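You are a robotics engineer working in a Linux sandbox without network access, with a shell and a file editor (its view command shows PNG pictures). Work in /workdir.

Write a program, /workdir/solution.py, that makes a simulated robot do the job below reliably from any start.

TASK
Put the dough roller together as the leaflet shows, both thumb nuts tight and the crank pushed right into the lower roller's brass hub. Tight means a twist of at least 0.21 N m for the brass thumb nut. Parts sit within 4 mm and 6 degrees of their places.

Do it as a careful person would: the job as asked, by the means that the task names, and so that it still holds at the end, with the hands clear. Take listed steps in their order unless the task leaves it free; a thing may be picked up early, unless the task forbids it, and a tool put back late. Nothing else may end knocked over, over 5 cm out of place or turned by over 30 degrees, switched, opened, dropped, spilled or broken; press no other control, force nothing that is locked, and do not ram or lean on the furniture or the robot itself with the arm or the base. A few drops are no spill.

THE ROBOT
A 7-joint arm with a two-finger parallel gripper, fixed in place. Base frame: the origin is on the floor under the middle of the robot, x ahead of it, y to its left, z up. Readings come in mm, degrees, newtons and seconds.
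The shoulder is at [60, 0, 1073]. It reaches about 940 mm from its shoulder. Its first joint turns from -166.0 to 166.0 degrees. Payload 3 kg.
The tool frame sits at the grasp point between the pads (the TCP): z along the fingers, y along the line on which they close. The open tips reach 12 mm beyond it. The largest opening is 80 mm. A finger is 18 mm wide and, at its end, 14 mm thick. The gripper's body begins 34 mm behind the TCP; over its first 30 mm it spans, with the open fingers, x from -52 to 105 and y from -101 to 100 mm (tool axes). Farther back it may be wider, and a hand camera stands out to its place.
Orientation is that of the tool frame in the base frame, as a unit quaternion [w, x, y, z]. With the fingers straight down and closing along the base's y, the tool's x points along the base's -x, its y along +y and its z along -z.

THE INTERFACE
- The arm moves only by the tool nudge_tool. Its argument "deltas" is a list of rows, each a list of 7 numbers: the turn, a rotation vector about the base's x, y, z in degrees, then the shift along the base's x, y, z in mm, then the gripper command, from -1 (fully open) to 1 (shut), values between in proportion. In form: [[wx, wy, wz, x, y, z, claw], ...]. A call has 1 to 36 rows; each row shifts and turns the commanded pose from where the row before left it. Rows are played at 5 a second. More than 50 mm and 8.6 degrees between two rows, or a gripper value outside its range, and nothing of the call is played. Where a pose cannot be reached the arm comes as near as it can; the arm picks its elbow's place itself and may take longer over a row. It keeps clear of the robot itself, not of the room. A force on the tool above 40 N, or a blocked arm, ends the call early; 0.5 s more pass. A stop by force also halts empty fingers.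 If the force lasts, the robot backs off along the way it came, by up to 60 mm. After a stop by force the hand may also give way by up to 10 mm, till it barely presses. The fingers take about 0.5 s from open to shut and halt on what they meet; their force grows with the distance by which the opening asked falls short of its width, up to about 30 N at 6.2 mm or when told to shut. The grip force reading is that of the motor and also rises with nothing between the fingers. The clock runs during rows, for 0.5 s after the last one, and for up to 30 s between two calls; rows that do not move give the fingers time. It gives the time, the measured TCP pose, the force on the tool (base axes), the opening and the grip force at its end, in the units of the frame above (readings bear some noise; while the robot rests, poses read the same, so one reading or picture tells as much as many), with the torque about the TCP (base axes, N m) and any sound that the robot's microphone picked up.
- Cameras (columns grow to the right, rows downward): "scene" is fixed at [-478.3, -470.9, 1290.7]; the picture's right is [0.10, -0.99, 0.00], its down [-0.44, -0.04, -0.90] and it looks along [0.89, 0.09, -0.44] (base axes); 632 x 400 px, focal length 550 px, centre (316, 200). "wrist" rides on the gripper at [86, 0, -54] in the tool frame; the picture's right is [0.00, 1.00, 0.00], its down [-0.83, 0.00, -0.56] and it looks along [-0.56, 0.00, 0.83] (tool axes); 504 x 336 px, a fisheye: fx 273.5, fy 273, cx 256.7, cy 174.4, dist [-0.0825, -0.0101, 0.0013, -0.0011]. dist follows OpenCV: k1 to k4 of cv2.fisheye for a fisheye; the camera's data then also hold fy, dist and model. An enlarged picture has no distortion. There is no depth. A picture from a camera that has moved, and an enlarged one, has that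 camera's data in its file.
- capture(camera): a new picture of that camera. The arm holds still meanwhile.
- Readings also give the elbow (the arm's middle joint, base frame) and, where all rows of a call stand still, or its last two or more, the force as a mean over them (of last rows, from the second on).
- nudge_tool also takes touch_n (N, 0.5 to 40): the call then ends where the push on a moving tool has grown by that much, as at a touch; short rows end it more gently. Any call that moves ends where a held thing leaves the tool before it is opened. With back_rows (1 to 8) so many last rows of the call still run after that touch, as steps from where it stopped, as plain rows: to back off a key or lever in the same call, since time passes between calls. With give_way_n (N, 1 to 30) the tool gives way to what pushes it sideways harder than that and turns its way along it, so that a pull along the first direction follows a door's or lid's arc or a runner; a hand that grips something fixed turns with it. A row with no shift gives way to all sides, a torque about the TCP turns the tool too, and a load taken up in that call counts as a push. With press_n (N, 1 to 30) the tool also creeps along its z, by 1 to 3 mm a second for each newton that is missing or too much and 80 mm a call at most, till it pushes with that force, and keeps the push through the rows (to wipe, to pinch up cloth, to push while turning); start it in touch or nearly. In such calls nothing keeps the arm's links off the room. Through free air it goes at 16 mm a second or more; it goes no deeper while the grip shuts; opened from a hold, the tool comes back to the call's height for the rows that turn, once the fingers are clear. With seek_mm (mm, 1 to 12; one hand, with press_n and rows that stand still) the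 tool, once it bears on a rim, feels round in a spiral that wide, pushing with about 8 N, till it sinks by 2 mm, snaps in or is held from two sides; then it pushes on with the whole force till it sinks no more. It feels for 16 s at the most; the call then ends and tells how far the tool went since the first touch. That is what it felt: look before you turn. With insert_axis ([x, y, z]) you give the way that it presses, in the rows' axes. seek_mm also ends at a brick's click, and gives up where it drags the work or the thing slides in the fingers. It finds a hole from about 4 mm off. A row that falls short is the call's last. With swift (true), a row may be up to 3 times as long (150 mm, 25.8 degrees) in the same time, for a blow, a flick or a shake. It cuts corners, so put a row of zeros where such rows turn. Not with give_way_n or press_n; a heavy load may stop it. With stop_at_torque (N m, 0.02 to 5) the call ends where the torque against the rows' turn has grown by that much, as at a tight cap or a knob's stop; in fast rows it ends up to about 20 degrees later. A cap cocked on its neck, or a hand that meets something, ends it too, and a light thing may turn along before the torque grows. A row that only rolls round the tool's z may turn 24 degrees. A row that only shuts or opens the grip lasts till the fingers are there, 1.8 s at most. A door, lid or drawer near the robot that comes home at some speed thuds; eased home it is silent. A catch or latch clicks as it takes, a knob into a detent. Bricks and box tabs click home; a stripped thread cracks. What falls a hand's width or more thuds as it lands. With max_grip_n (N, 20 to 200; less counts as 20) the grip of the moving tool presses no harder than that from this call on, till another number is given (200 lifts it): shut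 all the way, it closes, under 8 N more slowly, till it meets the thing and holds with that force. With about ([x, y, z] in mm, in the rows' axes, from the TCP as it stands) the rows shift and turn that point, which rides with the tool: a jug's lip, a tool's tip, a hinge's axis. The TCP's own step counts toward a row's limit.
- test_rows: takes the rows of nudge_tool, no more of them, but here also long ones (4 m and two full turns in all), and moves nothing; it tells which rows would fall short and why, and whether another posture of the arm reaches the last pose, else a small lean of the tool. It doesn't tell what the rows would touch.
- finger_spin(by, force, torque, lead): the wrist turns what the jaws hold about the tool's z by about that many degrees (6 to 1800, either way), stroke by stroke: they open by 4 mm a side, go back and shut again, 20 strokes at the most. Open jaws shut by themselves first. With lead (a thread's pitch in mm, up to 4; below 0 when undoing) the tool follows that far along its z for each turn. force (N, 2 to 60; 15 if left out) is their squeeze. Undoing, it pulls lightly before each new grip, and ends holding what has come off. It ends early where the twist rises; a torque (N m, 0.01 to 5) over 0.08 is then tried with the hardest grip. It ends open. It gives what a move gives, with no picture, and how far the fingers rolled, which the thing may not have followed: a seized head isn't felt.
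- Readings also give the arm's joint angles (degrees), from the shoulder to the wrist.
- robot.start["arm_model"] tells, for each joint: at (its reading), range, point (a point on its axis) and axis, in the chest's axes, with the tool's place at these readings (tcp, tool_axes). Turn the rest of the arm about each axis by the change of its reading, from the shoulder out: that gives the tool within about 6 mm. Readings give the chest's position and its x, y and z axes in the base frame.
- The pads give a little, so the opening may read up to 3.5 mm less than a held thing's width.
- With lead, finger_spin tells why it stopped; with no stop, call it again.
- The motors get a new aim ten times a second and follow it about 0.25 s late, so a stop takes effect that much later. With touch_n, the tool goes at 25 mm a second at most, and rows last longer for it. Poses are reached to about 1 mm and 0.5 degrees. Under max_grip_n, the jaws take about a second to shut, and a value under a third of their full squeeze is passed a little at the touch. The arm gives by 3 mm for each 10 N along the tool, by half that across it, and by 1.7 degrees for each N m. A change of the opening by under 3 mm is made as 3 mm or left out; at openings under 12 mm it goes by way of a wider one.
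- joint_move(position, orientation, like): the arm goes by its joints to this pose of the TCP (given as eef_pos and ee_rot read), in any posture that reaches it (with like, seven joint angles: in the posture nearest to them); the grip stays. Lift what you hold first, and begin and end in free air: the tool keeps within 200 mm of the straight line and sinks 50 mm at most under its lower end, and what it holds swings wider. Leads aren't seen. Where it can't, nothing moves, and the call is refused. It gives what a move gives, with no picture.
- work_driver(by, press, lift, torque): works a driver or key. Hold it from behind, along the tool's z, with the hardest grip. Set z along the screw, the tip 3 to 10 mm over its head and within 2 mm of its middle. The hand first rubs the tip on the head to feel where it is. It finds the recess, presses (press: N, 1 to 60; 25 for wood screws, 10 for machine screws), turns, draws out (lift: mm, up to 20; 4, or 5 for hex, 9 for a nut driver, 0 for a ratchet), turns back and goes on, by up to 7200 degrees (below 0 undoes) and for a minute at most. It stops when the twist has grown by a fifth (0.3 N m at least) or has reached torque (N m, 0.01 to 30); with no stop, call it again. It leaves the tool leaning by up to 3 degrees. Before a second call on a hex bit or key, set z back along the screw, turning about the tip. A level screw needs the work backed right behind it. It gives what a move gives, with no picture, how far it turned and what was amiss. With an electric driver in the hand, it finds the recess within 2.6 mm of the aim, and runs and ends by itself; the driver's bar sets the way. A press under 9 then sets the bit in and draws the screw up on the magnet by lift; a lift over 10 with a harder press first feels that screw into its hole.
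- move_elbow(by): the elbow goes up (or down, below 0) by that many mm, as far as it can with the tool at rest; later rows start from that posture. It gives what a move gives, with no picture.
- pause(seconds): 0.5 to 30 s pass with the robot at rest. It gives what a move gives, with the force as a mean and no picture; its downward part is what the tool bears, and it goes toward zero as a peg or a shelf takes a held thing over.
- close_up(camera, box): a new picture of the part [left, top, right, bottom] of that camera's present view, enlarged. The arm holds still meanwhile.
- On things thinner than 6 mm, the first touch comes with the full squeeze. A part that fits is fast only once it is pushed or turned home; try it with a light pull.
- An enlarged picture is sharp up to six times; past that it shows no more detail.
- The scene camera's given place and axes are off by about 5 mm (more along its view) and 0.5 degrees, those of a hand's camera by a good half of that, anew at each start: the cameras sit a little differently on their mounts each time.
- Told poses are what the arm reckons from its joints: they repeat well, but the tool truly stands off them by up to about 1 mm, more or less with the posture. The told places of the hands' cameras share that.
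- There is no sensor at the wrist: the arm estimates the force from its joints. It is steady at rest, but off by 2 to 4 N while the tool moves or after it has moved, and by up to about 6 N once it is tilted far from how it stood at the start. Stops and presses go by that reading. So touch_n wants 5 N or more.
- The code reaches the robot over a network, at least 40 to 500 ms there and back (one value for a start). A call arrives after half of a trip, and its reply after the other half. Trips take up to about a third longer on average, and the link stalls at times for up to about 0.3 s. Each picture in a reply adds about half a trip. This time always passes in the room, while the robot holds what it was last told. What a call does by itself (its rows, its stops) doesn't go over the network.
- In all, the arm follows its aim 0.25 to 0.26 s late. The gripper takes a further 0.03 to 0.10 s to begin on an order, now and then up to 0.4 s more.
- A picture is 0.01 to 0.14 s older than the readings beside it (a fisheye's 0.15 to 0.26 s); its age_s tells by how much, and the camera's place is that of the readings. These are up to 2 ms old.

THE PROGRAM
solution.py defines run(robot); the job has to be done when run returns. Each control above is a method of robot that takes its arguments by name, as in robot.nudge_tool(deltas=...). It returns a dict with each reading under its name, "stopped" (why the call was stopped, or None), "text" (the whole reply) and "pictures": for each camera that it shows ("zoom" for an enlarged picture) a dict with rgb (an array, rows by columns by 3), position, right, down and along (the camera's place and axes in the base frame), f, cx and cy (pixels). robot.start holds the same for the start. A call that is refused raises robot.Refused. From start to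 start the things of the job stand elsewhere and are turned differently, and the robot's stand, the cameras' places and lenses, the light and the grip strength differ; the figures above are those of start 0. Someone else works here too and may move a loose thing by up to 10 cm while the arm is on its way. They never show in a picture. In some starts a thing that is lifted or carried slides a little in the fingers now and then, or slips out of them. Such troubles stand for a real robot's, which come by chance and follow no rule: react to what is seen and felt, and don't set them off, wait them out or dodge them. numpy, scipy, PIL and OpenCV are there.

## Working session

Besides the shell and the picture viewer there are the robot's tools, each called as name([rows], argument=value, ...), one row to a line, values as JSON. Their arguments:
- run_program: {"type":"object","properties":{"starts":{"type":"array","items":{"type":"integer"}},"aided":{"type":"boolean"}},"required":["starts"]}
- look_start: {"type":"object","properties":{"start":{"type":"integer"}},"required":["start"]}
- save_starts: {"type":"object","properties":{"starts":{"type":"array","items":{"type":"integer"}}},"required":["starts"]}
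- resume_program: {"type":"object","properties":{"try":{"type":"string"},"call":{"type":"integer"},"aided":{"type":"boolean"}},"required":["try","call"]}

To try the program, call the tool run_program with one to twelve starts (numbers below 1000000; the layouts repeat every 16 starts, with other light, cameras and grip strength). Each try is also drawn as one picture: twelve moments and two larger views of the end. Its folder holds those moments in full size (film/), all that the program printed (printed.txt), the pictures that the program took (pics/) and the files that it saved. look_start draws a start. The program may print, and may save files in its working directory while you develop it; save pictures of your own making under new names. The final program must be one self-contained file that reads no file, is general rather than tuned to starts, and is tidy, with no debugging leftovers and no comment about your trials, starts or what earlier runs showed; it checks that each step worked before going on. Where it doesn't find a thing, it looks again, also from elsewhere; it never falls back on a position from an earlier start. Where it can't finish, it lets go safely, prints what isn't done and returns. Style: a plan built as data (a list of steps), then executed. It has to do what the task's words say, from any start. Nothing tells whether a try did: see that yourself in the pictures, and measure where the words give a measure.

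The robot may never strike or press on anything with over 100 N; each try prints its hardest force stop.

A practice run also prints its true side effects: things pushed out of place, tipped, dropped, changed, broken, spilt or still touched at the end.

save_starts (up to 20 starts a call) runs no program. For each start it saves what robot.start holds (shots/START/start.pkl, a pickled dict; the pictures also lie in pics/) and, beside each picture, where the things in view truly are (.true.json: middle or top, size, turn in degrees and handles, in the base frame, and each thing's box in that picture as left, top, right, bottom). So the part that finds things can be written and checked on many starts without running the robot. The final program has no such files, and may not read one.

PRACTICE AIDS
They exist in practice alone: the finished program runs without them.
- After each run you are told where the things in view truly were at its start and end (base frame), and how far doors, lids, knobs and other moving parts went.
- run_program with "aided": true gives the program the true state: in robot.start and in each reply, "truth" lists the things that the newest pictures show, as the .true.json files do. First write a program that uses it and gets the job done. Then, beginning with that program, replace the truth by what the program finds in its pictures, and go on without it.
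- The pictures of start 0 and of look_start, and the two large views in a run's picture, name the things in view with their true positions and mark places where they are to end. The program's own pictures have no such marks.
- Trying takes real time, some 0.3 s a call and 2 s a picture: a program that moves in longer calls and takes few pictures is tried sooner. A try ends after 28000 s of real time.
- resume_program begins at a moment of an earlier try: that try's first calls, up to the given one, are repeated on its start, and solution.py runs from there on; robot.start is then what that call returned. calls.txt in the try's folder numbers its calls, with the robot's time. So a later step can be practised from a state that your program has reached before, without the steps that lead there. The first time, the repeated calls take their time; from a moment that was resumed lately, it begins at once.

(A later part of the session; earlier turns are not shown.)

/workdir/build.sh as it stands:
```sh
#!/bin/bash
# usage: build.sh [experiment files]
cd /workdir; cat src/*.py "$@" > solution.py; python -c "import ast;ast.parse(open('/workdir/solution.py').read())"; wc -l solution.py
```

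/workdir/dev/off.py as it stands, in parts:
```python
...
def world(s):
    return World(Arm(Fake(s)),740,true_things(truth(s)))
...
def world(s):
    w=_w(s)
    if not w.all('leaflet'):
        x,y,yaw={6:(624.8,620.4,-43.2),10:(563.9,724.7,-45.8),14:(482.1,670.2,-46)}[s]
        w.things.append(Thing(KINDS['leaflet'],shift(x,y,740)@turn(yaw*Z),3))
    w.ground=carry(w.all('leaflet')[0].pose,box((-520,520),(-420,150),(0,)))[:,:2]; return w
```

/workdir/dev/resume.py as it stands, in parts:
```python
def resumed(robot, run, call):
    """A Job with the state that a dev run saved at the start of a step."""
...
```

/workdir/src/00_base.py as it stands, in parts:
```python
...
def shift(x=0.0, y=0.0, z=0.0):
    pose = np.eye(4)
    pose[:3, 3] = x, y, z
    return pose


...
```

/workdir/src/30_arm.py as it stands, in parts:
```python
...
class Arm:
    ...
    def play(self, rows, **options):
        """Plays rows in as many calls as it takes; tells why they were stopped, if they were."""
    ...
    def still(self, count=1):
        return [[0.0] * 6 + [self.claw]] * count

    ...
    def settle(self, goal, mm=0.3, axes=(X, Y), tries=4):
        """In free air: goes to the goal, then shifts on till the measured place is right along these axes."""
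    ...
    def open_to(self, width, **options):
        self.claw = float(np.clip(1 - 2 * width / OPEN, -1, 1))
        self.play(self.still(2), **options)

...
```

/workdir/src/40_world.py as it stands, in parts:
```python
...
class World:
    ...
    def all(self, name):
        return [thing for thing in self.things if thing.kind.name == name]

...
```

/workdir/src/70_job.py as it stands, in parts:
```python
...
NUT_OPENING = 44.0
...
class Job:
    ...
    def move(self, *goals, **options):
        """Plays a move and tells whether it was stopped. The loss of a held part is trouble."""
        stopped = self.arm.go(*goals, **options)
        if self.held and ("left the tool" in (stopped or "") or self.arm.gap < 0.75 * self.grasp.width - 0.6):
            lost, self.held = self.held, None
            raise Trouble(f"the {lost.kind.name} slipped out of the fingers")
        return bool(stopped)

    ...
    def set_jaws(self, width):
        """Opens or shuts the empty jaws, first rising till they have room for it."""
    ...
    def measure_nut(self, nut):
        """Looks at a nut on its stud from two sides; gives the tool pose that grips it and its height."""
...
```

```bash
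cd /workdir && sed -n 1,300p src/70_job.py
```

```text
# ---------------------------------------------------------------- carrying out the steps

FAIR, GOOD, CLEAR, SURE = 0.45, 0.6, 0.75, 0.9   # supports of a fit
TOUCH = 7.0
DITHER = ((0, 0), (0, 0), (1.2, 0), (-1.2, 0), (0, 1.2), (0, -1.2))
THREAD = 1.25                            # the studs' pitch
TWIST = 0.4                              # N m; the reading may be off by 0.15
NUT_OPENING = 44.0
SOCKET_ROLLS = (-11, 11, -34, 34)


def best_of(fits):
    return max(fits, key=lambda one: one.support)


class Job:
    def __init__(self, robot):
        self.robot = robot
        self.arm = Arm(robot)
        self.world = World(self.arm, self.arm.shoulder[2] - TABLE_DEPTH, [])
        self.survey = None
        self.held = None                 # the thing in the hand
        self.grasp = None                # and how it is held
        self.wary = False                # the present step has failed more than once

    # ------------------------------------------------------------ moving

    @property
    def load(self):
        return (self.held.shape, inverse(self.grasp.pose)) if self.held else None

    def move(self, *goals, **options):
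        """Plays a move and tells whether it was stopped. The loss of a held part is trouble."""
        stopped = self.arm.go(*goals, **options)
        if self.held and ("left the tool" in (stopped or "") or self.arm.gap < 0.75 * self.grasp.width - 0.6):
            lost, self.held = self.held, None
            raise Trouble(f"the {lost.kind.name} slipped out of the fingers")
        return bool(stopped)

    def go_round(self, goal):
        """Takes the lowest clear way to a goal; tells False if there is none."""
        way = self.world.route(goal, self.load)
        if way and self.move(*way, goal, goal, mm=25 if self.held else 45):
            raise Trouble("the arm was stopped on its way")
        return bool(way)

    def centre_elbow(self):
        """The arm lets its elbow drift aside as it works; this brings it back, high over the table."""
        arm = self.arm
        _, bearing, _, yaw, _, _ = arm.polar(arm.aim)
        x, y, _ = arm.shoulder + carry(turn(bearing * Z), 500 * X)
        if not self.go_round(shift(x, y, self.world.table + 350) @ downward(bearing + np.clip(yaw, -60, 150))):
            self.move(*self.world.leg(arm.aim, self.world.table + 350, 0), mm=15, touch_n=2 * TOUCH)
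        arm.centre_elbow()

    def travel(self, goal):
        arm = self.arm
        if self.held and apart(arm.aim, goal)[0] > 60 and self.move(*self.world.low_way(goal, self.load), mm=25):
            raise Trouble("the arm was stopped on its way")
        for attempt in range(3):
            if attempt == 2 or arm.swivel > (100 if self.held else 30) and apart(arm.aim, goal)[0] > 60:
                self.centre_elbow()
            if self.go_round(goal) and max(apart(arm.pose, goal)) < 2:
                return
        raise Trouble("the arm does not get to a pose")

    def set_jaws(self, width):
        """Opens or shuts the empty jaws, first rising till they have room for it."""
        arm = self.arm
        if abs(arm.gap - width) > 2:
            for _ in range(10):
                if min(self.world.hand_room(arm.aim, gap) for gap in np.linspace(arm.gap, width, 4)[1:]) > 5:
                    break
                self.move(shift(z=20) @ arm.aim, mm=15)
        arm.open_to(width)

    def view_of(self, points, yaw, pitch, distance, but=None, swing=180):
        self.travel(self.world.viewpoint(points, yaw, pitch, distance, but, swing))
        return self.arm.look(points)

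    def bearing(self, place):
        return heading(place - self.arm.shoulder)

    # ------------------------------------------------------------ finding

    def wide_views(self, stations):
        """Pictures of the table from above. A station is (bearing, radius); the far ones look back."""
        views = []
        self.set_jaws(OPEN)
        for bearing, radius in stations:
            far = radius > 600
            target = carry(turn(bearing * Z), radius * X) + (*self.arm.shoulder[:2], self.world.table)
            tool = aimed(target, bearing + 180 * far, 30 if far else 22, 410)
            if self.world.spare(tool) > 2:
                self.travel(tool)
                views.append(self.arm.look())
        return views

    def look_round(self, bearing, offset=0):
        near, far = ([(bearing + side + offset, radius - 4 * offset) for side in sides]
                     for radius, sides in ((480, (-48, -16, 14, 42)), (700, (33, 11, -11, -33))))
        stations = near[::-1] + far[::-1] if self.bearing(self.arm.pose[:3, 3]) > bearing else near + far
        return self.wide_views(stations)

    def match(self, thing, views, spans, step, enough):
        """Fits a thing near its pose. A small one is also tried in its other rests till its support is enough."""
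        kind, others, small = thing.kind, self.world.near(thing.middle, thing), thing.kind.small
        shape = kind.seen(thing.pose) if small or step < 2 else kind.shape
        fits = [locate(shape, thing.pose, views, (*spans, 0.2, 0.2, 90 if small else 8), others, step=step)]
        for rest in kind.rests:
            if small and not thing.stray and best_of(fits).support < enough:
                pose = shift(*(thing.middle - carry(rest, kind.shape.middle))[:2], self.world.table) @ rest
                fits.append(locate(kind.seen(pose), pose, views, (18, 18, 0.6, 0.2, 0.2, 180), others, step=2))
        return best_of(fits)

    def refine(self, thing, height=0.6):
        """Fits a thing's edges to the survey's pictures; gives the support."""
        views = sorted(self.survey.views,
                       key=lambda view: np.linalg.norm(view.project(thing.middle) - view.middle + (0, 45)))
        found = self.match(thing, views[:4], (12, 12, height), 2 if thing.kind.small else 3, CLEAR)
        thing.pose = found.pose
        return found.support

    def detect(self, kind, height=0.6):
        """Finds one more thing of a kind in the survey's pictures, or None."""
        rests = (SAME, shift(z=20)) if kind.small else kind.rests
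        guesses = sorted(chain(*(self.survey.guesses(kind, rest) for rest in rests)), key=lambda pair: -pair[0])
        best, most = None, 0.25
        for _, pose in guesses[:3]:
            thing = Thing(kind, pose, {"leaflet": 8.0, "cradle": 4.0}.get(kind.name, 2.5))
            if "roller" in kind.name and any(np.linalg.norm(cradle.middle - thing.middle) < 60
                                             for cradle in self.world.all("cradle")):
                thing.pose = shift(z=CRADLE_LIFT) @ pose
            support = self.refine(thing, height) if most < 0.5 else 0
            if support > most and not self.world.clashes(thing):
                best, most = thing, support
        if best:
            best.doubt = VAGUE if kind.grasps and most < FAIR else best.doubt
            self.survey.blank(best)
        return best

    def find_frame(self, step):
        arm, world = self.arm, self.world
        scene = self.robot.start["pictures"]["scene"]
        eye, along = np.array(scene["position"]), np.array(scene["along"])
        first = self.bearing(eye + along * (world.table - eye[2]) / along[2])
        world.things, views = [], []
        for side in (0, 40, -40, 80, -80, 120, -120):
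            views += self.wide_views([(np.clip(first + side, -150, 150), 580)])
            guesses = Survey(views, world.table, arm.shoulder).guesses(KINDS["frame"], SAME)
            if guesses and guesses[0][0] > 0.5:
                break
        bearing = self.bearing(guesses[0][1][:3, 3]) if guesses else first
        self.survey = Survey(views + self.look_round(bearing), world.table, arm.shoulder)
        for name, height in (("frame", 15), ("leaflet", 0.6)):
            thing = self.detect(KINDS[name], height)
            if thing is None:
                raise Trouble(f"the {name} is not to be seen")
            world.things.append(thing)
            world.table = self.survey.table = world.frame.pose[2, 3]

    def measure_frame(self, step=None):
        """Close views from all round give the frame's pose and the table's height.

        While the frame is bare they also give the camera's true place.
        """
        world, frame = self.world, self.world.frame
        bearing, built = self.bearing(frame.middle), [(thing.shape, thing.pose) for thing in world.built]
        tops = [box((-20, 20), (-45, 45), (120, STUD_TOP)) + side * SLOT_X * X for side in BOTH]
        wishes = ((FRAME.corners, -70, 5, 300), (FRAME.corners, 0, 15, 330), (tops[0], 0, 0, 150),
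                  (FRAME.corners, 70, 5, 300), (tops[1], 90, 10, 155), (FRAME.corners, 160, 25, 300))
        self.set_jaws(OPEN)
        views = [self.view_of(carry(frame.pose, points), bearing + side, pitch, distance, frame)
                 for points, side, pitch, distance in wishes if not built or distance > 200]
        found = locate(FRAME, frame.pose, views, (14, 14, 2 if built else 14, 0, 0, 3), built, step=2.5, tries=1)
        for _ in range(2):
            found = fit(FRAME, found.pose, views, (5, 5, 3, 0.05, 0.05, 3), (5, 4, 3, 2, 1.2, 0.8, 0.6), built,
                        mend_slack=None if built else (3, 3, 4, 0.4, 0.4, 0.4))
        if found.support < GOOD:
            raise Trouble("the frame does not show clearly")
        world.move_frame(found.pose)
        frame.doubt = 0.3
        if not built:
            leaflet, = world.all("leaflet")
            world.table = self.survey.table = leaflet.pose[2, 3] = found.pose[2, 3]
            leaflet.doubt = 3.0
            self.refine(leaflet)

    def find_parts(self, step=None):
        world = self.world
        world.ground = self.survey.ground
        for kind in KINDS.values():
            while len(world.all(kind.name)) < kind.count and (thing := self.detect(kind)):
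                world.things.append(thing)

    def look_again(self, offset):
        """A new survey of the frame and of all that lies on the table."""
        world, frame = self.world, self.world.frame
        self.survey = Survey(self.look_round(self.bearing(frame.middle), offset), world.table, self.arm.shoulder)
        world.things = [thing for thing in world.things if thing.seat is not None or thing.kind.name in FIXTURES]
        before = frame.pose
        if self.refine(frame) < FAIR:
            for _, pose in self.survey.guesses(frame.kind, SAME)[:1]:
                world.move_frame(min((pose @ twin for twin in HALF_TURNS), key=lambda one: apart(one, before)[1]))
                self.refine(frame)
        world.move_frame(frame.pose)
        self.measure_frame()
        for thing in world.things:
            self.survey.blank(thing)
        self.find_parts()

    def choose_side(self, step):
        """Makes +x the crank's end: the right one as seen from the lettering, unless the hand has no room there."""
        world, frame = self.world, self.world.frame
        if carry(inverse(frame.pose), self.arm.shoulder)[1] > 0:
            frame.pose = frame.pose @ HALF_TURNS[1]
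        face = carry(frame.pose, dots((-95, 95), (-75, -75), (7, 13), (381, 1, 7)))
        view = self.view_of(face[::50], heading(frame.pose[:3, 1]), 0, 250, frame, 40)
        line = cv2.remap(view.image, view.project(face).reshape(381, 7, 2).astype(np.float32), None, cv2.INTER_LINEAR)
        line = np.log(line.mean((1, 2)) + 0.01)[None]
        grain = abs(cv2.GaussianBlur(line, (0, 0), 1.5) - cv2.GaussianBlur(line, (0, 0), 8))[0]
        lettered = np.median(grain[110:270]) > 2.5 * np.median(np.r_[grain[:90], grain[-90:]])
        if not lettered:
            frame.pose = frame.pose @ HALF_TURNS[1]
        if not any(world.crank_fits(roll) for roll in SOCKET_ROLLS):
            frame.pose = frame.pose @ HALF_TURNS[1]

    # ------------------------------------------------------------ taking and putting down

    def inspect(self, thing):
        """Finds the pose of a part that may lie aslant or on something, in close views from three sides.

        If it is not there, the survey's next guess takes its place.
        """
        world, kind, middle = self.world, thing.kind, thing.middle
        points = np.vstack([carry(thing.pose, kind.shape.corners) + way for way in box((-20, 20), (-20, 20), (0, 20))])
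        views, fits = [], []
        for side in (-70, 40, 150):
            with suppress(Trouble):
                views.append(self.view_of(points, self.bearing(middle) + side, 0, 130 + 1.5 * kind.shape.radius, thing))
        for rest in kind.rests if kind.small else [None]:
            if rest is None:
                pose, step = shift(z=12) @ thing.pose, 4
                spans, pivot = (16, 16, 20, 25 * ("roller" not in kind.name), 25, 10), pose @ shift(*kind.shape.middle)
            else:
                pose, step = shift(*(middle - carry(rest, kind.shape.middle))[:2], world.table + 12) @ rest, 3
                spans, pivot = (18, 18, 12, 26, 26, 180), None
            fits.append(locate(kind.seen(pose), pose, views, spans, world.near(middle, thing), pivot, step, tries=6))
        thing.pose, thing.doubt, thing.inspected = best_of(fits).pose, 1.0, True
        if best_of(fits).support < (GOOD if kind.small else FAIR):
            world.things.remove(thing)
            self.find_parts()

    def sight(self, thing):
        """Measures a loose thing in a close view; tells whether it lay about where it was thought to."""
        view = self.arm.look(carry(thing.pose, thing.shape.corners), 14)
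        found = self.match(thing, [view], (9, 9, 0.6), 1, SURE)
        if found.support < (FAIR if thing.inspected else CLEAR if thing.kind.small else GOOD):
            if thing.inspected or found.support < FAIR and not self.wary:
                thing.stray = False
                raise Trouble(f"the {thing.kind.name} is not where it was")
            thing.doubt = VAGUE
            return False
        pose = min((found.pose @ spin for spin in thing.kind.spins), key=lambda one: apart(one, thing.pose)[1])
        distance, angle = apart(pose, thing.pose)
        thing.pose, thing.doubt = pose, 1.0
        return distance < 6 and angle < 12

    def take(self, thing, grasp, opening):
        """Picks a thing up; tells False if a closer look calls for another plan."""
        arm, world = self.arm, self.world
        self.set_jaws(opening)
        self.travel(world.above(thing.pose @ grasp.pose))
        if not self.sight(thing) or not world.taking(thing, grasp):
            return False
        tool = thing.pose @ grasp.pose
        arm.settle(world.above(tool))
        over = arm.aim
        self.move(shift(z=tool[2, 3] - arm.pose[2, 3]) @ over, touch_n=TOUCH, mm=5)
        if arm.pose[2, 3] - tool[2, 3] > 2.5:
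            self.move(over, mm=20)
            raise Trouble(f"the fingers met something on their way to the {thing.kind.name}")
        arm.open_to(0)
        if abs(arm.gap - grasp.width) > min(3.0, 0.5 * grasp.width):
            arm.open_to(opening)
            self.move(over, mm=20)
            raise Trouble(f"the fingers did not close on the {thing.kind.name} as they should")
        world.things.remove(thing)
        self.held, self.grasp, thing.stray, thing.inspected = thing, grasp, False, False
        self.move(shift(z=12) @ arm.aim, mm=6)
        self.move(over, mm=20)
        return True

    def check_grasp(self, beside=(), others=()):
        """Measures how the held part sits in the fingers, in a view that also holds the points beside it."""
        part, arm = self.held, self.arm
        view = arm.look(np.vstack([carry(arm.pose @ inverse(self.grasp.pose), part.shape.corners), *beside]), 8)
        found = locate(part.shape, view.tool @ inverse(self.grasp.pose), [view], part.kind.play, others, view.tool)
```

```bash
cd /workdir && sed -n 301,600p src/70_job.py
```

```text
        if found.support < FAIR:
            raise Trouble(f"the {part.kind.name} does not sit in the fingers as it did")
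        self.grasp = replace(self.grasp, pose=inverse(found.pose) @ view.tool)
        return view

    def let_go(self, slack, rise):
        part, self.held = self.held, None
        part.pose = self.arm.pose @ inverse(self.grasp.pose)
        self.world.things.append(part)
        self.arm.open_to(self.grasp.width + slack)
        jaws = self.arm.pose[:3, 1]
        self.move(shift(*(rise * unit(Z - jaws[2] * jaws))) @ self.arm.aim, mm=15)

    def set_down(self, pose):
        part, tool = self.held, pose @ self.grasp.pose
        over = self.world.above(tool)
        self.travel(shift(z=25) @ over)
        if self.move(shift(z=25) @ tool, mm=20):
            raise Trouble("the arm was stopped on its way")
        self.move(shift(z=-8) @ tool, touch_n=TOUCH, mm=3)
        self.let_go(12, over[2, 3] - self.arm.pose[2, 3])
        part.pose, part.doubt = pose, 3.0

    def put_down(self):
        """Sets the held part down on a free spot of the table, or else where it was taken from."""
        pose = self.world.spot(self.held, self.grasp)
        try:
            self.set_down(self.held.pose if pose is None else pose)
        except Trouble:
            if not self.held:
                raise
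            self.set_down(self.held.pose)

    def fetch(self, step):
        """Takes a part for a step, first standing it up or moving it or its neighbours if need be."""
        world = self.world
        for _ in range(14):
            parts = world.loose(step.part)
            if not parts:
                raise Trouble(f"no {step.part} is to be seen")
            direct = parts[0].doubt < VAGUE and world.choose(step)
            choice = direct or parts[0].doubt < VAGUE and world.choose_aside(step)
            if not choice:
                parts = [part for part in parts if not part.inspected]
                if not parts:
                    break
                self.inspect(parts[0])
            elif self.take(*choice):
                if direct:
                    return
                self.put_down()
        raise Trouble(f"the hand can't get at the {step.part}")

    # ------------------------------------------------------------ fitting

    def line_up(self, step):
        """Brings the held part before its seat and measures both; gives the frame's pose and the placing."""
        world, part, looked = self.world, self.held, None
        frame, seat = world.frame, step.seat
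        for _ in range(4):
            placing = looked is not None and world.placing(replace(step, seat=seat), self.grasp, twins=[SAME])
            placing = placing or world.placing(step, self.grasp)
            if placing is None:
                raise Trouble(f"the {part.kind.name} can't be fitted the way it is held")
            _, seat, short = placing
            hover = frame.pose @ shift(*(step.hover * np.array(step.way))) @ seat @ self.grasp.pose
            if looked is not None and max(apart(hover, self.arm.pose)) < 8:
                return looked, seat, short
            self.travel(hover)
            fitted = [(thing.shape, thing.pose) for thing in world.built]
            at_post = 50 < abs(seat[0, 3]) < 95
            top = carry(frame.pose, box((-15, 15), (-40, 40), (125, STUD_TOP)) + seat[0, 3] * X)
            view = self.check_grasp([top] * int(at_post), fitted + [(FRAME, frame.pose)])
            found = fit(FRAME, frame.pose, [view], (1, 1, 0.3, 0.05, 0.05, 0.3), (2, 1.2, 0.8, 0.5),
                        fitted + [(part.shape, view.tool @ inverse(self.grasp.pose))], frame.pose @ seat)
            if found.count > 80 and found.support < 0.3:
                raise Trouble("the frame is not where it was")
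            looked = found.pose if at_post and found.count > 80 and found.support > GOOD else frame.pose
        raise Trouble(f"the {part.kind.name} keeps sliding in the fingers")

    def insert(self, step):
        """Moves the held part into its seat, trying a little to each side if it catches."""
        arm = self.arm
        for offset in DITHER:
            frame, seat, short = self.line_up(step)
            way = frame[:3, :3] @ step.way
            sides = [frame[:3, k] for k in range(3) if not step.way[k]]
            tool = shift(*(offset @ np.array(sides))) @ frame @ seat @ self.grasp.pose
            arm.settle(shift(*(step.hover * way)) @ tool, axes=sides)
            before, left = arm.aim, way @ (arm.pose - tool)[:3, 3] - short
            for force, enough in ((TOUCH, 0.8), (TOUCH + 4, 2.5)):
                self.move(shift(*(-(left + (0 if short else step.beyond)) * way)) @ arm.aim, touch_n=force, mm=4)
                left = way @ (arm.pose - tool)[:3, 3] - short
                if left < enough:
                    return seat
            self.move(before, mm=10)
        raise Trouble(f"the {step.part} does not go into its seat")

    def check_seat(self, step, part, seat):
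        """Looks for a part about its seat, from more sides if need be; tells whether it sits there.

        If it shows there but is off its seat, it stays known as a stray; if it doesn't show, it is forgotten.
        """
        world, views, turning = self.world, [], step.spans[3] > 90
        pivot = part.pose if turning else part.pose @ shift(*part.shape.middle)
        corners = part.shape.solids[0] if turning else part.shape.corners
        points = thinned(part.shape.wire, 12 if turning else 60)
        points = np.vstack([carry(part.pose @ turn(roll * X), points) for roll in (ROUND if turning else (0,))])
        yaw = heading(-world.frame.pose[:3, 0]) if turning else attitude(self.arm.pose)[0]
        least = GOOD if part.kind.small else FAIR
        for side, enough in zip((70, -70, 0) if turning else (0, 70, -70), (CLEAR, CLEAR, least)):
            swing = 180 if not side else 40 if turning else 100
            views.append(self.view_of(points, yaw + side, 0, 120 + 1.3 * part.shape.radius, part, swing))
            found = locate(part.shape, part.pose, views, step.spans, world.near(part.middle, part), pivot)
            off = inverse(world.frame.pose @ seat) @ found.pose
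            roll = turn(turning * heading(off[1:3, 1]) * X)
            if found.support > enough and np.linalg.norm(carry(off - roll, corners), axis=1).max() < 3.8:
                part.seat, part.pose, part.doubt, part.stray = seat @ roll, world.frame.pose @ seat @ roll, 0.3, False
                return True
        part.pose, part.doubt, part.stray = found.pose, 0.5, True
        if found.support < least:
            world.things.remove(part)
        return False

    def put_in(self, step):
        self.fetch(step)
        part = self.held
        seat = self.insert(step)
        self.let_go(7, 25)
        part.pose, part.doubt = self.world.frame.pose @ seat, 0.3
        if not self.check_seat(step, part, seat):
            raise Trouble(f"the {step.part} does not sit in its place")

    # ------------------------------------------------------------ the thumb nuts

    def measure_nut(self, nut):
        """Looks at a nut on its stud from two sides; gives the tool pose that grips it and its height."""
        world, views = self.world, []
        for side in (70, 0):
            yaw = self.bearing(nut.middle) + side
            self.travel(shift(*nut.pose[:3, 3] + 58 * Z) @ downward(yaw))
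            views.append(self.arm.look(carry(nut.pose, NUT.corners), 8))
        found = locate(NUT, nut.pose, views, (5, 5, 6, 0.5, 0.5, 0))
        if found.support < GOOD:
            raise Trouble("a thumb nut does not show on its stud")
        nut.pose = found.pose
        nut.seat = inverse(world.frame.pose) @ found.pose
        return shift(*carry(nut.pose, 15.5 * Z)) @ downward(yaw), nut.seat[2, 3] - NUT_SEAT

    def spin(self, tool, degrees, force):
        """Turns the nut at this tool pose; tells whether its twist stopped the fingers within a few degrees."""
        arm = self.arm
        arm.settle(shift(z=14) @ tool)
        self.move(shift(z=-14) @ arm.aim, touch_n=TOUCH, mm=5)
        reply = arm.note(self.robot.finger_spin(by=float(degrees), force=force, torque=TWIST, lead=THREAD))
        arm.open_to(NUT_OPENING)
        self.move(shift(z=25) @ arm.aim, mm=15)
        return "rose" in (reply["stopped"] or "") and reply["fingers rolled"] < 45

    def run_down(self, step):
        """Runs both nuts down to just over the plate: one nut tightened alone would tip it."""
        self.set_jaws(NUT_OPENING)
        for nut in self.world.all("thumb nut"):
            for _ in range(10):
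                tool, height = self.measure_nut(nut)
                if height < 1.0:
                    break
                self.spin(tool, min(360 * (height - 0.6) / THREAD, 900), 15)
            else:
                raise Trouble("a thumb nut does not run down its stud")

    def tighten(self, step):
        """Turns the nuts by turns till each stops the hardest grip with its twist, or no longer follows it."""
        heights = {}
        self.set_jaws(NUT_OPENING)
        for lap in range(7):
            tight = []
            for nut in self.world.all("thumb nut"):
                tool, height = self.measure_nut(nut)
                stopped = self.spin(tool, 150, 60)
                tight.append(height < 1.2 and (lap > 0 and stopped or lap > 2 and height > heights[nut] - 0.3))
                heights[nut] = height
            if all(tight):
                return
        raise Trouble("the thumb nuts do not get tight")

    # ------------------------------------------------------------ the crank

    def find_socket(self):
        """The pose of the mouth of the hub's square socket, in the frame's axes."""
        world = self.world
        frame, (roller,) = world.frame.pose, world.all("drive roller")
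        mouth = frame @ shift(HUB_END, 0, LOWER_AXLE)
        points = carry(mouth, box((-20, 0), (-12, 12), (-12, 12)))
        self.set_jaws(OPEN)
        views = [self.view_of(points, heading(-frame[:3, 0]) + side, -20, 165, roller, 40) for side in (-20, 20)]
        others = world.near(mouth[:3, 3], roller)
        found = best_of(fit(SOCKET, mouth @ turn(roll * X), views, (2, 1, 1, 10, 0.3, 0.3), others=others)
                        for roll in range(-45, 45, 15))
        if found.support < GOOD:
            raise Trouble("the hub's socket does not show clearly")
        return inverse(frame) @ found.pose

    def turn_socket(self, step):
        """Rolls the drive roller with the finger tips if the crank could not be put in as the socket stands."""
        arm, world = self.arm, self.world
        if all(world.crank_fits(roll) for roll in SOCKET_ROLLS):
            return
        for _ in range(5):
            roll = turn_vector(self.find_socket())[0]
            angle = next((angle for angle in (0, -22.5, 22.5, -45) if world.crank_fits(roll + angle)), 0)
            if not angle:
                return
            top = world.frame.pose @ shift(z=LOWER_AXLE + BARREL + TIP + 8)
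            tool = max((top @ downward(yaw, 10) for yaw in ALONG), key=world.spare)
            stroke = -BARREL * np.radians(angle) * world.frame.pose[:3, 1]
            self.set_jaws(0)
            self.travel(shift(*(40 * Z - stroke / 2)) @ tool)
            self.move(shift(z=-35) @ arm.aim, mm=15)
            self.move(shift(z=-18) @ arm.aim, touch_n=TOUCH, mm=3)
            self.move(shift(*stroke) @ arm.aim, press_n=TOUCH, mm=2)
            self.move(shift(z=45) @ arm.aim, mm=15)
        raise Trouble("the drive roller does not stay turned")

    def press_crank(self, step, crank):
        """Pushes a crank that hangs in the hub, but not right in, with the shut finger tips."""
        world, frame = self.world, self.world.frame.pose
        out = (inverse(frame) @ crank.pose)[0, 3] - step.seat[0, 3]
        before = frame @ shift(out + step.seat[0, 3] + 59, 0, LOWER_AXLE - 2)
        stroke = shift(*((-out - 24) * frame[:3, 0]))
        tools = [before @ turn(slant * Y) @ downward(yaw) @ shift(z=-TIP) for slant in (18, 32, 46) for yaw in ROUND]
        tools = [tool for tool in tools if world.spare(tool) > 4 and world.room([(HAND, stroke @ tool)]) > 2]
        if not tools:
            raise Trouble("the hand has no room to push the crank")
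        self.set_jaws(0)
        self.travel(tools[0])
        self.move(stroke @ self.arm.aim, touch_n=14, mm=3)
        self.move(tools[0], mm=10)
        if not self.check_seat(step, crank, step.seat):
            raise Trouble("the crank does not go right in")

    def put_crank(self, step):
        for crank in self.world.loose(step.part):
            if crank.stray:
                return self.press_crank(step, crank)
        self.put_in(replace(step, seat=self.find_socket() @ shift(-SOCKET_DEPTH)))

    # ------------------------------------------------------------ the run of a step

    def recover(self, step, offset):
        """Frees the hand and looks anew; tells whether the step's part has turned up in its seat."""
        world = self.world
        if self.held:
            self.put_down()
        if step is PLAN[0] or any(thing.stray for thing in world.things) and not offset:
            return False
        self.look_again(offset)
        if step.part is None or len(world.all(step.part)) == KINDS[step.part].count:
            return False
        part = Thing(KINDS[step.part], world.frame.pose @ step.seat)
        world.things.append(part)
        return self.check_seat(step, part, step.seat)

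    def carry_out(self, step):
        """Does a step, trying again after trouble; tells whether it is done."""
        for attempt in range(8):
            self.wary = attempt > 1
            try:
                if not (attempt and self.recover(step, (-12, 0, 12)[attempt % 3])):
                    getattr(self, step.action)(step)
                return True
            except (Trouble, self.robot.Refused) as trouble:
                print(f"{step.text}: {trouble}")
        return False

    def withdraw(self):
        """Sets down what is still held and takes the hand away."""
        arm = self.arm
        try:
            if self.held:
                self.put_down()
        except (Trouble, self.robot.Refused) as trouble:
            print(trouble)
        if self.held:
            arm.go(shift(z=self.world.table + TIP - arm.pose[2, 3]) @ arm.aim, touch_n=TOUCH, mm=5)
            self.let_go(12, 25)
        arm.go(*self.world.leg(arm.aim, self.world.table + 320, 80))
```

```bash
cd /workdir && ls runs/031_start108 | head -30; ls runs/031_start108/film; cat runs/031_*/printed.txt | grep -v "^ " | head -60; awk 'length>120{print FILENAME": "FNR": "length}' src/*.py; python -m pyflakes --version
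```

```text
calls.txt
film
film.png
log.txt
o001.pkl
o001_measure_frame_frame.jpg
o002.pkl
o002_sight_flour_pan.jpg
o003.pkl
o003_check_grasp_flour_pan.jpg
o004.pkl
o004_check_seat_flour_pan.jpg
o005.pkl
o005_sight_bearing_block.jpg
o006.pkl
o006_check_grasp_bearing_block.jpg
o007.pkl
o007_check_seat_bearing_block.jpg
o008.pkl
o008_sight_bearing_block.jpg
o009.pkl
o009_check_grasp_bearing_block.jpg
o010.pkl
o010_check_seat_bearing_block.jpg
o011.pkl
o011_sight_drive_roller.jpg
o012.pkl
o012_check_grasp_drive_roller.jpg
o013.pkl
o013_check_seat_drive_roller.jpg
00_0s.png
01_41s.png
02_84s.png
03_146s.png
04_218s.png
05_307s.png
06_424s.png
07_588s.png
08_880s.png
09_1087s.png
10_1285s.png
11_1484s.png
first lower bearing block: the bearing block is not where it was
The dough roller is put together.
second upper bearing block: the fingers did not close on the bearing block as they should
The dough roller is put together.
flour pan onto the base: the flour pan is not where it was
The dough roller is put together.
first pressure pad: the fingers did not close on the pressure pad as they should
The dough roller is put together.
first pressure pad: the fingers did not close on the pressure pad as they should
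The dough roller is put together.
The dough roller is put together.
flour pan onto the base: the fingers did not close on the flour pan as they should
The dough roller is put together.
flour pan onto the base: the fingers met something on their way to the flour pan
The dough roller is put together.
The dough roller is put together.
The dough roller is put together.
src/10_shapes.py: 181: 121
src/40_world.py: 89: 125
src/40_world.py: 357: 123
python3.13: No module named pyflakes
```

View /workdir/runs/031_start108/film.png

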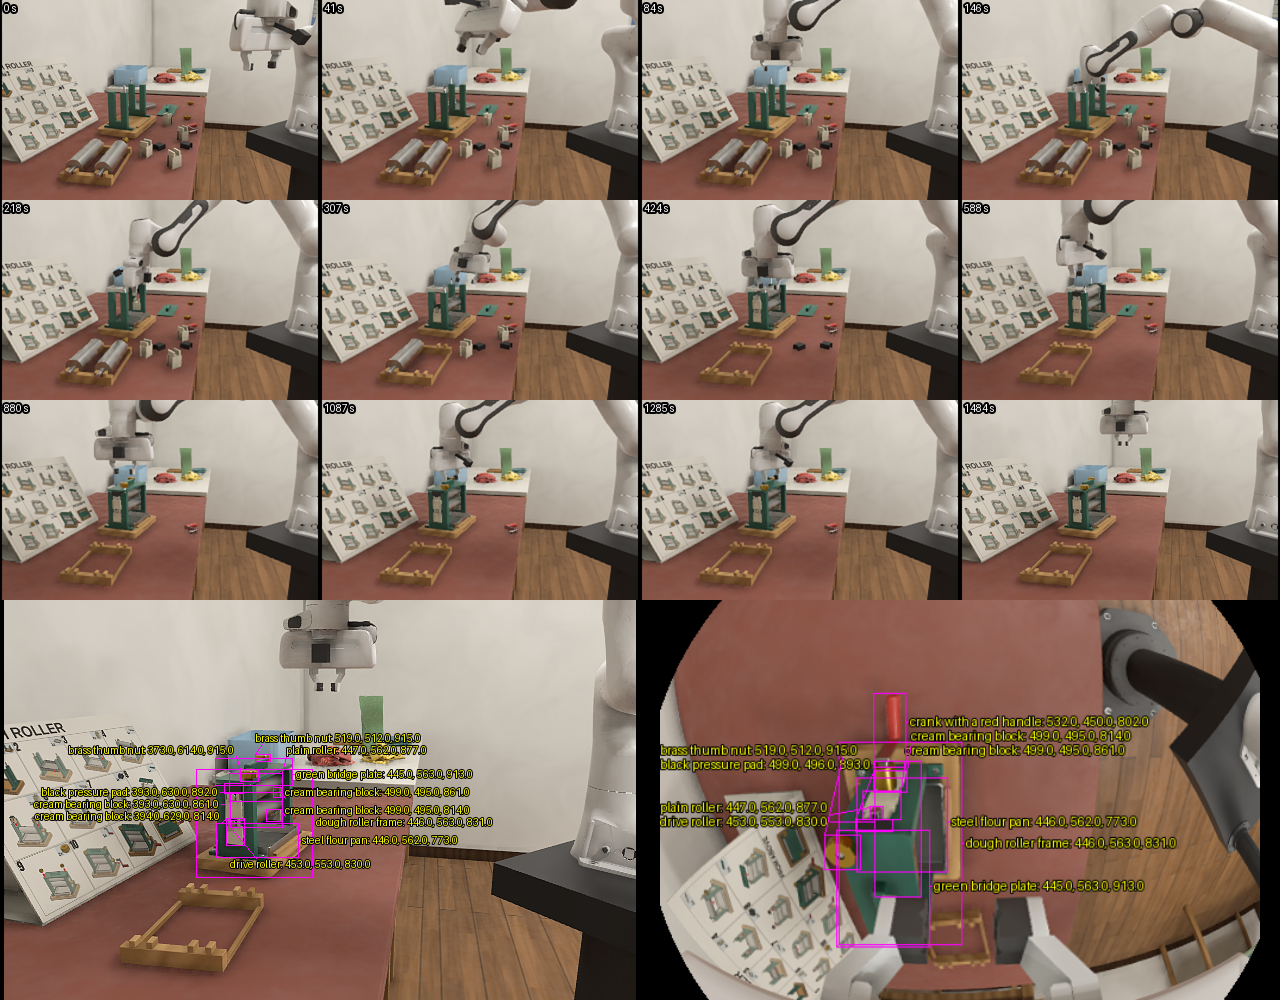

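View /workdir/start0/pics/000_scene.png

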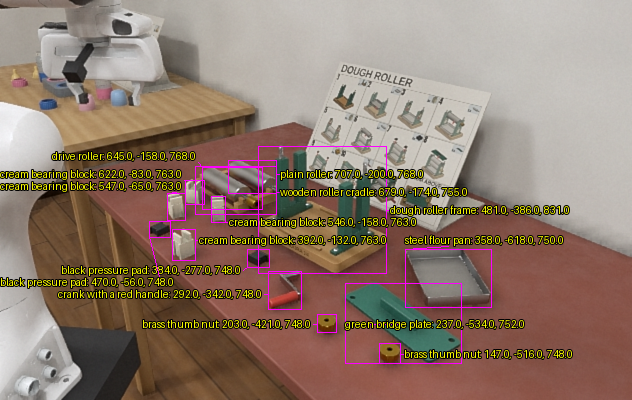

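```bash
cd /workdir && cat dev/resume.py; cat dev/trace.py | head -90; ls dev; tail -40 runs/031_start108/calls.txt | cut -c1-160
```

```text
def resumed(robot, run, call):
    """A Job with the state that a dev run saved at the start of a step."""
    st = pickle.load(open(f'/workdir/runs/{run}/state{call}.pkl', 'rb'))
    shot = pickle.load(open(f'/workdir/shots/{int(run.split("start")[1]) % 16}/start.pkl', 'rb'))
    now = robot.start
    if 'wrist' not in now.get('pictures', {}): now['pictures'] = dict(shot['pictures'], wrist=robot.capture(camera='wrist')['pictures']['wrist'])
    spy = Spy(robot); job = Job(spy); m = now['arm_model']
    job.arm.home_pose = shift(*(np.array(m['tcp']) + now['chest position'])); job.arm.home_pose[:3, :3] = np.array(m['tool_axes']).T
    log('model at', m['at'], 'now', now['joint angles'], 'fk miss', apart(job.arm.links(np.array(now['joint angles']))[2], job.arm.pose))
    job.arm.mend[:] = st['mend']; job.arm.claw = 1 - 2 * job.arm.gap / OPEN
    job.world.table, job.world.ground = st['table'], st['ground']
    job.world.things = [Thing(KINDS[n], p, d, s) for n, p, d, s in st['things']]
    return job


# ======== development tracing ========
import sys, time, pickle, json, traceback
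np.set_printoptions(precision=1, suppress=True, linewidth=220)
_log = open('log.txt', 'w', buffering=1); _t0 = time.time(); _n = [0]; _job = [None]
def log(*a): print('%4.0f' % (time.time() - _t0), *a, file=_log)
def six(pose): return np.r_[pose[:3, 3], turn_vector(pose)]
_names = {id(s): k.name for k in KINDS.values() for s in (k.shape, *k.lying)}
def draw(view, items, name, others=()):
    im = np.ascontiguousarray(view.rgb[..., ::-1])
    for k, (shape, pose) in enumerate(items):
        pts, _ = view.edges(shape, pose, others, 500)
        for u in view.project(carry(pose, pts)):
            cv2.circle(im, tuple((u * 8).round().astype(int)), 5, ((255, 0, 0), (255, 0, 255))[k % 2], -1, cv2.LINE_AA, 3)
    _n[0] += 1
    cv2.imwrite('o%03d_%s.jpg' % (_n[0], name.replace(' ', '_')), im); return _n[0]
_locate, _fit, _depth = locate, fit, [0]
def locate(shape, pose, views, spans, others=(), pivot=None, step=1.0, tries=3):
    _depth[0] += 1; f = _locate(shape, pose, views, spans, others, pivot, step, tries); _depth[0] -= 1
    who = sys._getframe(1).f_code.co_name; who = sys._getframe(2).f_code.co_name if who == 'match' else who; name = _names.get(id(shape), 'socket'); pv = shift(*carry(pose, shape.middle)) if pivot is None else pivot
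    n = draw(views[0], [(shape, f.pose)], who + '_' + name, others) if who != 'refine' else 0
    if who != 'refine' or f.support < 0.6 and spans[5] < 180: log('   ', who, name, 'o%d' % n, 'sup %.2f n %d' % (f.support, f.count), 'd', six(inverse(pv) @ f.pose @ inverse(pose) @ pv), *(('at', carry(f.pose, shape.middle), round(heading(f.pose[:3, 0])), 'up', f.pose[2, :3].round()) if who in ('refine', 'sight', 'inspect') else ()))
    if who != 'refine': pickle.dump((name, pose, spans, [(_names[id(s)], p) for s, p in others], pivot, f.pose, views[0].mend, [v.told for v in views], _job[0].arm.gap), open('o%03d.pkl' % n, 'wb'))
    return f
def fit(shape, pose, views, slack, reaches=(3, 2, 1.2, 0.7, 0.5), others=(), pivot=None, mend_slack=None):
    f = _fit(shape, pose, views, slack, reaches, others, pivot, mend_slack)
    if not _depth[0]:
        pv = pose if pivot is None else pivot
        log('    fit', _names.get(id(shape), 'socket'), 'sup %.2f n %d' % (f.support, f.count), 'd', six(inverse(pv) @ f.pose @ inverse(pose) @ pv), *(('at', six(f.pose), 'mend', six(views[0].mend)) if mend_slack else ()))
    return f
class Spy:
    def __init__(s, robot): s._r = robot; s.start = robot.start; s.Refused = robot.Refused; s.calls = 0
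    def __getattr__(s, name):
        def call(**kw):
            r = getattr(s._r, name)(**kw); s.calls += 1
            heard = [l for l in r['text'].split('\n') if 'heard' in l]
            if name == 'finger_spin': log('    spin #%d' % s.calls, kw, 'rolled', r['fingers rolled'], r['stopped'], r['wrist_torque'], *heard)
            elif name == 'joint_move': log('    joint_move #%d' % s.calls, np.round(kw['like']), '->', r['joint angles'], r['stopped'])
            elif r.get('stopped') or heard: log('    stop #%d' % s.calls, (r.get('stopped') or '')[-70:], *heard, r.get('eef_pos'), 'F', r.get('ft_force'), 'gap', r.get('finger_gap'))
            return r
        return call
def _wrap(name, before=None, after=None):
    old = getattr(Job, name)
    def new(self, *a, **k):
        if before: before(self, *a)
        try: r = old(self, *a, **k)
        except Trouble as e:
            if not getattr(e, 'seen', 0): log('  TROUBLE #%d' % self.robot.calls, name, e); e.seen = 1
            raise
        if after: after(self, r, *a)
        return r
    setattr(Job, name, new)
def _dump(job, step):
    log('STEP #%d' % job.robot.calls, step.text, 't', job.arm.reply['time_s'], 'J', np.round(job.arm.reply['joint angles']).astype(int))
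    pickle.dump(dict(mend=job.arm.mend, table=job.world.table, ground=job.world.ground, claw=job.arm.claw, step=step.text, things=[(t.kind.name, t.pose, t.doubt, t.seat) for t in job.world.things]), open('state%d.pkl' % job.robot.calls, 'wb'))
_wrap('carry_out', _dump)
_wrap('take', lambda j, t, g, o: log('  take', t.kind.name, t.middle, 'cost', g.cost, 'open', o, 'lean', round(lean(t.pose @ g.pose))), lambda j, r, *a: log('  took', r, 'gap', j.arm.gap))
_wrap('insert', None, lambda j, r, step: log('  inserted', six(inverse(j.world.frame.pose @ r) @ j.arm.pose @ inverse(j.grasp.pose)), 'F', j.arm.reply['ft_force']))
_wrap('choose_side', None, lambda j, r, s: log('  side yaw', heading(j.world.frame.pose[:3, 0])))
for _name in ('put_in', 'put_down', 'look_again', 'find_frame', 'measure_frame', 'tighten', 'put_crank', 'turn_socket'):
    if hasattr(Job, _name): _wrap(_name, (lambda n: lambda j, *a: n in ('put_down', 'look_again') and log('  ' + n))(_name))
_wrap('find_socket', None, lambda j, r: log('  socket', six(r)))
_wrap('measure_nut', None, lambda j, r, n: log('  nut height %.1f' % r[1], n.seat[:2, 3]))
_wrap('inspect', lambda j, t: log('  inspect #%d' % j.robot.calls, t.kind.name, t.middle), lambda j, r, t: log('  inspected', t in j.world.things, six(t.pose)))
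_wrap('detect', None, lambda j, r, k, *a: log('  detect', k.name, None if r is None else (r.middle, 'up', r.pose[2, :3].round(1), r.doubt)))
_init = Job.__init__
def _new_init(self, robot):
    _init(self, robot); _job[0] = self
Job.__init__ = _new_init
_run = run
def run(robot):
    try: _run(Spy(robot))
    except Exception: log(traceback.format_exc()); raise
    log('END')
col.pkl
data.py
dbg.py
drop.py
e1.py
e2.py
e3.py
e4.py
e5.py
e_common.py
g1.py
leaf.py
m1.py
m2.py
meas.py
off.py
rep.py
resume.py
s1.py
short.py
short2.py
t11.py
t_77.py
t_82.py
t_89.py
t_89b.py
t_col.py
t_crank.py
t_d2.py
t_diag.py
t_far.py
t_find.py
t_find2.py
t_frame.py
t_map.py
t_moved.py
t_pan.py
t_pan2.py
t_plan.py
t_rol.py
t_rol2.py
t_rol3.py
t_route.py
t_s2.py
t_show.py
t_sock.py
t_speed.py
t_topple.py
trace.py
x0.py
562 1407.1 s close_up
563 1412.3 s nudge_tool
564 1412.5 s close_up
565 1414.3 s nudge_tool
566 1417.2 s nudge_tool
567 1419.2 s joint_move
568 1424.9 s nudge_tool
569 1425.0 s close_up
570 1428.0 s nudge_tool
571 1428.2 s close_up
572 1430.2 s nudge_tool
573 1434.9 s nudge_tool
574 1435.1 s close_up
575 1436.2 s nudge_tool
576 1437.0 s nudge_tool
577 1437.9 s nudge_tool
578 1438.7 s nudge_tool
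579 1439.6 s nudge_tool
580 1443.0 s nudge_tool
581 1444.3 s nudge_tool
582 1445.4 s nudge_tool
583 1446.6 s nudge_tool
584 1447.9 s nudge_tool
585 1455.6 s nudge_tool
586 1455.7 s close_up
587 1457.1 s nudge_tool
588 1457.9 s nudge_tool
589 1458.8 s nudge_tool
590 1459.6 s nudge_tool
591 1460.5 s nudge_tool
592 1463.5 s nudge_tool
593 1464.8 s nudge_tool
594 1465.8 s nudge_tool
595 1470.2 s nudge_tool
596 1470.3 s close_up
597 1476.0 s nudge_tool
598 1476.2 s close_up
599 1480.5 s nudge_tool
600 1480.6 s close_up
601 1484.2 s nudge_tool
```

```bash
cd /workdir && cat > dev/twist.py <<'EOF'


def run(robot):
    import glob, os
    start = int(os.getcwd().split('start')[-1].split('_')[0])
    folder = f'031_start{start}'
    call = max(int(p.split('state')[-1][:-4]) for p in glob.glob(f'/workdir/runs/{folder}/state*.pkl'))
    job = resumed(robot, folder, call)
    arm = job.arm
    job.set_jaws(NUT_OPENING)
    for nut in job.world.all('thumb nut'):
        tool, height = job.measure_nut(nut)
        arm.settle(shift(z=14) @ tool)
        job.move(shift(z=-14) @ arm.aim, mm=5)
        base = arm.aim
        for shut in (False, True):
            if shut:
                arm.open_to(0); arm.play(arm.still(3))
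            out = []
            for angle in (0, -2, -2, -2, -2, -4, -4, -4, -4, 2, 2, 2, 2, 2, 2, 4, 4, 4):
                arm.play([[0, 0, angle, 0, 0, 0, arm.claw]] + arm.still(3))
                out.append('%d:%.2f' % (angle, arm.reply['wrist_torque'][2]))
            print('shut' if shut else 'open', 'height %.1f' % height, 'grip', arm.reply['grip_force'], *out)
        arm.open_to(NUT_OPENING)
        job.move(shift(z=25) @ arm.aim, mm=15)
EOF
./build.sh dev/trace.py dev/resume.py dev/twist.py; ls runs/031_start108/state*.pkl runs/031_start113/state*.pkl | tr '\n' ' '; ls runs | grep -i res | head; ls runs | head -80 | tr '\n' ' '
```

```text
1950 solution.py
runs/031_start108/state0.pkl runs/031_start108/state118.pkl runs/031_start108/state139.pkl runs/031_start108/state144.pkl runs/031_start108/state165.pkl runs/031_start108/state193.pkl runs/031_start108/state210.pkl runs/031_start108/state26.pkl runs/031_start108/state269.pkl runs/031_start108/state295.pkl runs/031_start108/state316.pkl runs/031_start108/state341.pkl runs/031_start108/state359.pkl runs/031_start108/state41.pkl runs/031_start108/state437.pkl runs/031_start108/state45.pkl runs/031_start108/state555.pkl runs/031_start108/state564.pkl runs/031_start108/state71.pkl runs/031_start108/state97.pkl runs/031_start113/state0.pkl runs/031_start113/state108.pkl runs/031_start113/state130.pkl runs/031_start113/state155.pkl runs/031_start113/state179.pkl runs/031_start113/state184.pkl runs/031_start113/state20.pkl runs/031_start113/state207.pkl runs/031_start113/state229.pkl runs/031_start113/state254.pkl runs/031_start113/state276.pkl runs/031_start113/state299.pkl runs/031_start113/state326.pkl runs/031_start113/state34.pkl runs/031_start113/state351.pkl runs/031_start113/state36.pkl runs/031_start113/state376.pkl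 runs/031_start113/state460.pkl runs/031_start113/state554.pkl runs/031_start113/state563.pkl 002_start2 003_start2 004_start2 005_start1 006_start1 007_start1 008_start0 008_start1 008_start2 008_start3 008_start4 008_start5 008_start6 008_start7 009_start10 009_start11 009_start12 009_start13 009_start14 009_start15 009_start8 009_start9 010_start1 011_start1 012_start1 013_start1 014_start1 015_start1 016_start1 017_start1 018_start1 019_start1 020_start18 020_start22 020_start23 020_start26 020_start29 020_start30 021_start17 021_start19 021_start34 022_start11 023_start48 023_start49 023_start50 023_start51 023_start54 023_start59 023_start61 023_start63 024_start64 024_start65 024_start66 024_start67 024_start68 024_start75 024_start77 024_start79 025_start79 026_start79 027_start75 028_start67 029_start68 030_start81 030_start82 030_start85 030_start86 030_start89 030_start90 030_start93 030_start95 031_start100 031_start103 031_start104 031_start107 031_start108 031_start110 031_start111 031_start113 031_start96 
```

resume_program(try="031_start108", call=564)

```text
start 108: the program ran to its end; ended at 1558 s after 100 calls; force stops 0; side effects: none; picture: runs/032_start108/film.png
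truly, at the start (base frame, mm): dough roller frame middle [447.0, 563.0, 831.0], turned -52.0 degrees; steel flour pan middle [700.0, 383.0, 750.0], turned -167.0 degrees; cream bearing block middle [190.0, 638.0, 763.0], turned -154.0 degrees; cream bearing block middle [89.0, 608.0, 763.0], turned -177.0 degrees; cream bearing block middle [230.0, 468.0, 763.0], turned 7.0 degrees; cream bearing block middle [392.0, 418.0, 763.0], turned 104.0 degrees; black pressure pad middle [170.0, 500.0, 748.0], turned 113.0 degrees; black pressure pad middle [209.0, 578.0, 748.0], turned -167.0 degrees; drive roller middle [185.0, 742.0, 768.0], turned -42.0 degrees; plain roller middle [226.0, 805.0, 768.0], turned -42.0 degrees; green bridge plate middle [562.0, 294.0, 752.0], turned -45.0 degrees; crank with a red handle middle [283.0, 378.0, 748.0], turned -88.0 degrees; brass thumb nut middle [401.0, 309.0, 748.0], turned -29.0 degrees; brass thumb nut middle [592.0, 132.0, 748.0], turned -13.0 degrees
truly, at the end (base frame, mm): dough roller frame middle [446.0, 563.0, 831.0], turned -52.0 degrees; steel flour pan middle [446.0, 562.0, 773.0], turned -52.0 degrees; cream bearing block middle [393.0, 630.0, 861.0], turned -52.0 degrees; cream bearing block middle [394.0, 629.0, 814.0], turned 128.0 degrees; cream bearing block middle [499.0, 495.0, 861.0], turned -52.0 degrees; cream bearing block middle [499.0, 495.0, 814.0], turned -52.0 degrees; black pressure pad middle [394.0, 630.0, 892.0], turned 128.0 degrees; drive roller middle [453.0, 553.0, 830.0], turned -52.0 degrees; plain roller middle [447.0, 562.0, 877.0], turned -52.0 degrees; green bridge plate middle [446.0, 563.0, 913.0], turned 128.0 degrees; crank with a red handle middle [283.0, 378.0,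 748.0], turned -88.0 degrees; brass thumb nut middle [373.0, 614.0, 915.0], turned -117.0 degrees; brass thumb nut middle [519.0, 512.0, 915.0], turned 171.0 degrees; wooden roller cradle middle [201.0, 777.0, 755.0], turned -42.0 degrees; leaflet middle [541.0, 852.0, 873.0], turned -51.0 degrees
open height 0.2 grip 0.1 0:0.02 -2:0.02 -2:-0.02 -2:0.01 -2:0.03 -4:0.04 -4:0.01 -4:-0.03 -4:0.00 2:0.04 2:0.10 2:0.10 2:0.04 2:0.04 2:0.06 4:0.01 4:-0.02 4:-0.05
shut height 0.2 grip 19.5 0:-0.13 -2:0.13 -2:-0.10 -2:-0.12 -2:-0.16 -4:-0.01 -4:-0.11 -4:-0.10 -4:0.31 2:-0.29 2:-0.11 2:-0.29 2:-0.27 2:-0.26 2:-0.41 4:-0.20 4:-0.19 4:-0.05
open height -0.5 grip 0.0 0:-0.05 -2:-0.03 -2:-0.03 -2:-0.06 -2:-0.05 -4:-0.06 -4:-0.04 -4:-0.01 -4:0.00 2:-0.02 2:0.02 2:-0.03 2:-0.06 2:0.00 2:-0.04 4:-0.08 4:-0.16 4:-0.10
shut height -0.5 grip 19.5 0:-0.24 -2:0.05 -2:-0.06 -2:0.04 -2:0.01 -4:0.00 -4:-0.08 -4:0.21 -4:0.08 2:-0.09 2:0.02 2:-0.06 2:-0.20 2:-0.32 2:-0.25 4:-0.36 4:-0.32 4:-0.10
```

```bash
cd /workdir && for d in 01{0,1,2,3,4,5,6,7,8,9}_start1; do echo "== $d"; head -c 2500 runs/$d/printed.txt; done | cut -c1-260 | head -150; ls runs/031_start108/pics | head -5; cat runs/031_start108/pics/$(ls runs/031_start108/pics | grep json | tail -1) | head -40
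```

```text
== 010_start1
== 011_start1
Traceback (most recent call last):
  File "solution.py", line 592, in run
    G = pick(arm, PAN, tpose(things('pan')[0]), shift(0, -54.4, 13) @ downward(0), 20, 'pan', slack=(3, 1, 2, 5, 3, 2))
  File "solution.py", line 552, in pick
    Q = base(now_truth(arm, name, P))
             ~~~~~~~~~^^^^^^^^^^^^^^
  File "solution.py", line 546, in now_truth
    arm.look()
    ~~~~~~~~^^
  File "solution.py", line 472, in look
    picture = self.note(self.robot.capture(camera="wrist"))["pictures"]["wrist"]
              ~~~~~~~~~^^^^^^^^^^^^^^^^^^^^^^^^^^^^^^^^^^^^
  File "solution.py", line 410, in note
    w, x, y, z = reply["ee_rot"]
                 ~~~~~^^^^^^^^^^
KeyError: 'ee_rot'
== 012_start1
== 013_start1
== 014_start1
== 015_start1
== 016_start1
== 017_start1
== 018_start1
== 019_start1
000_scene.json
000_scene.png
000_wrist.json
000_wrist.png
007_wrist.json
{"position": [607.9, 355.3, 987.7], "right": [-0.7894, -0.6138, 0.0028], "down": [-0.5073, 0.6549, 0.5602], "along": [-0.3457, 0.4407, -0.8284], "f": 582.6, "cx": 260.7, "cy": 212.9, "age_s": 0.176}
```

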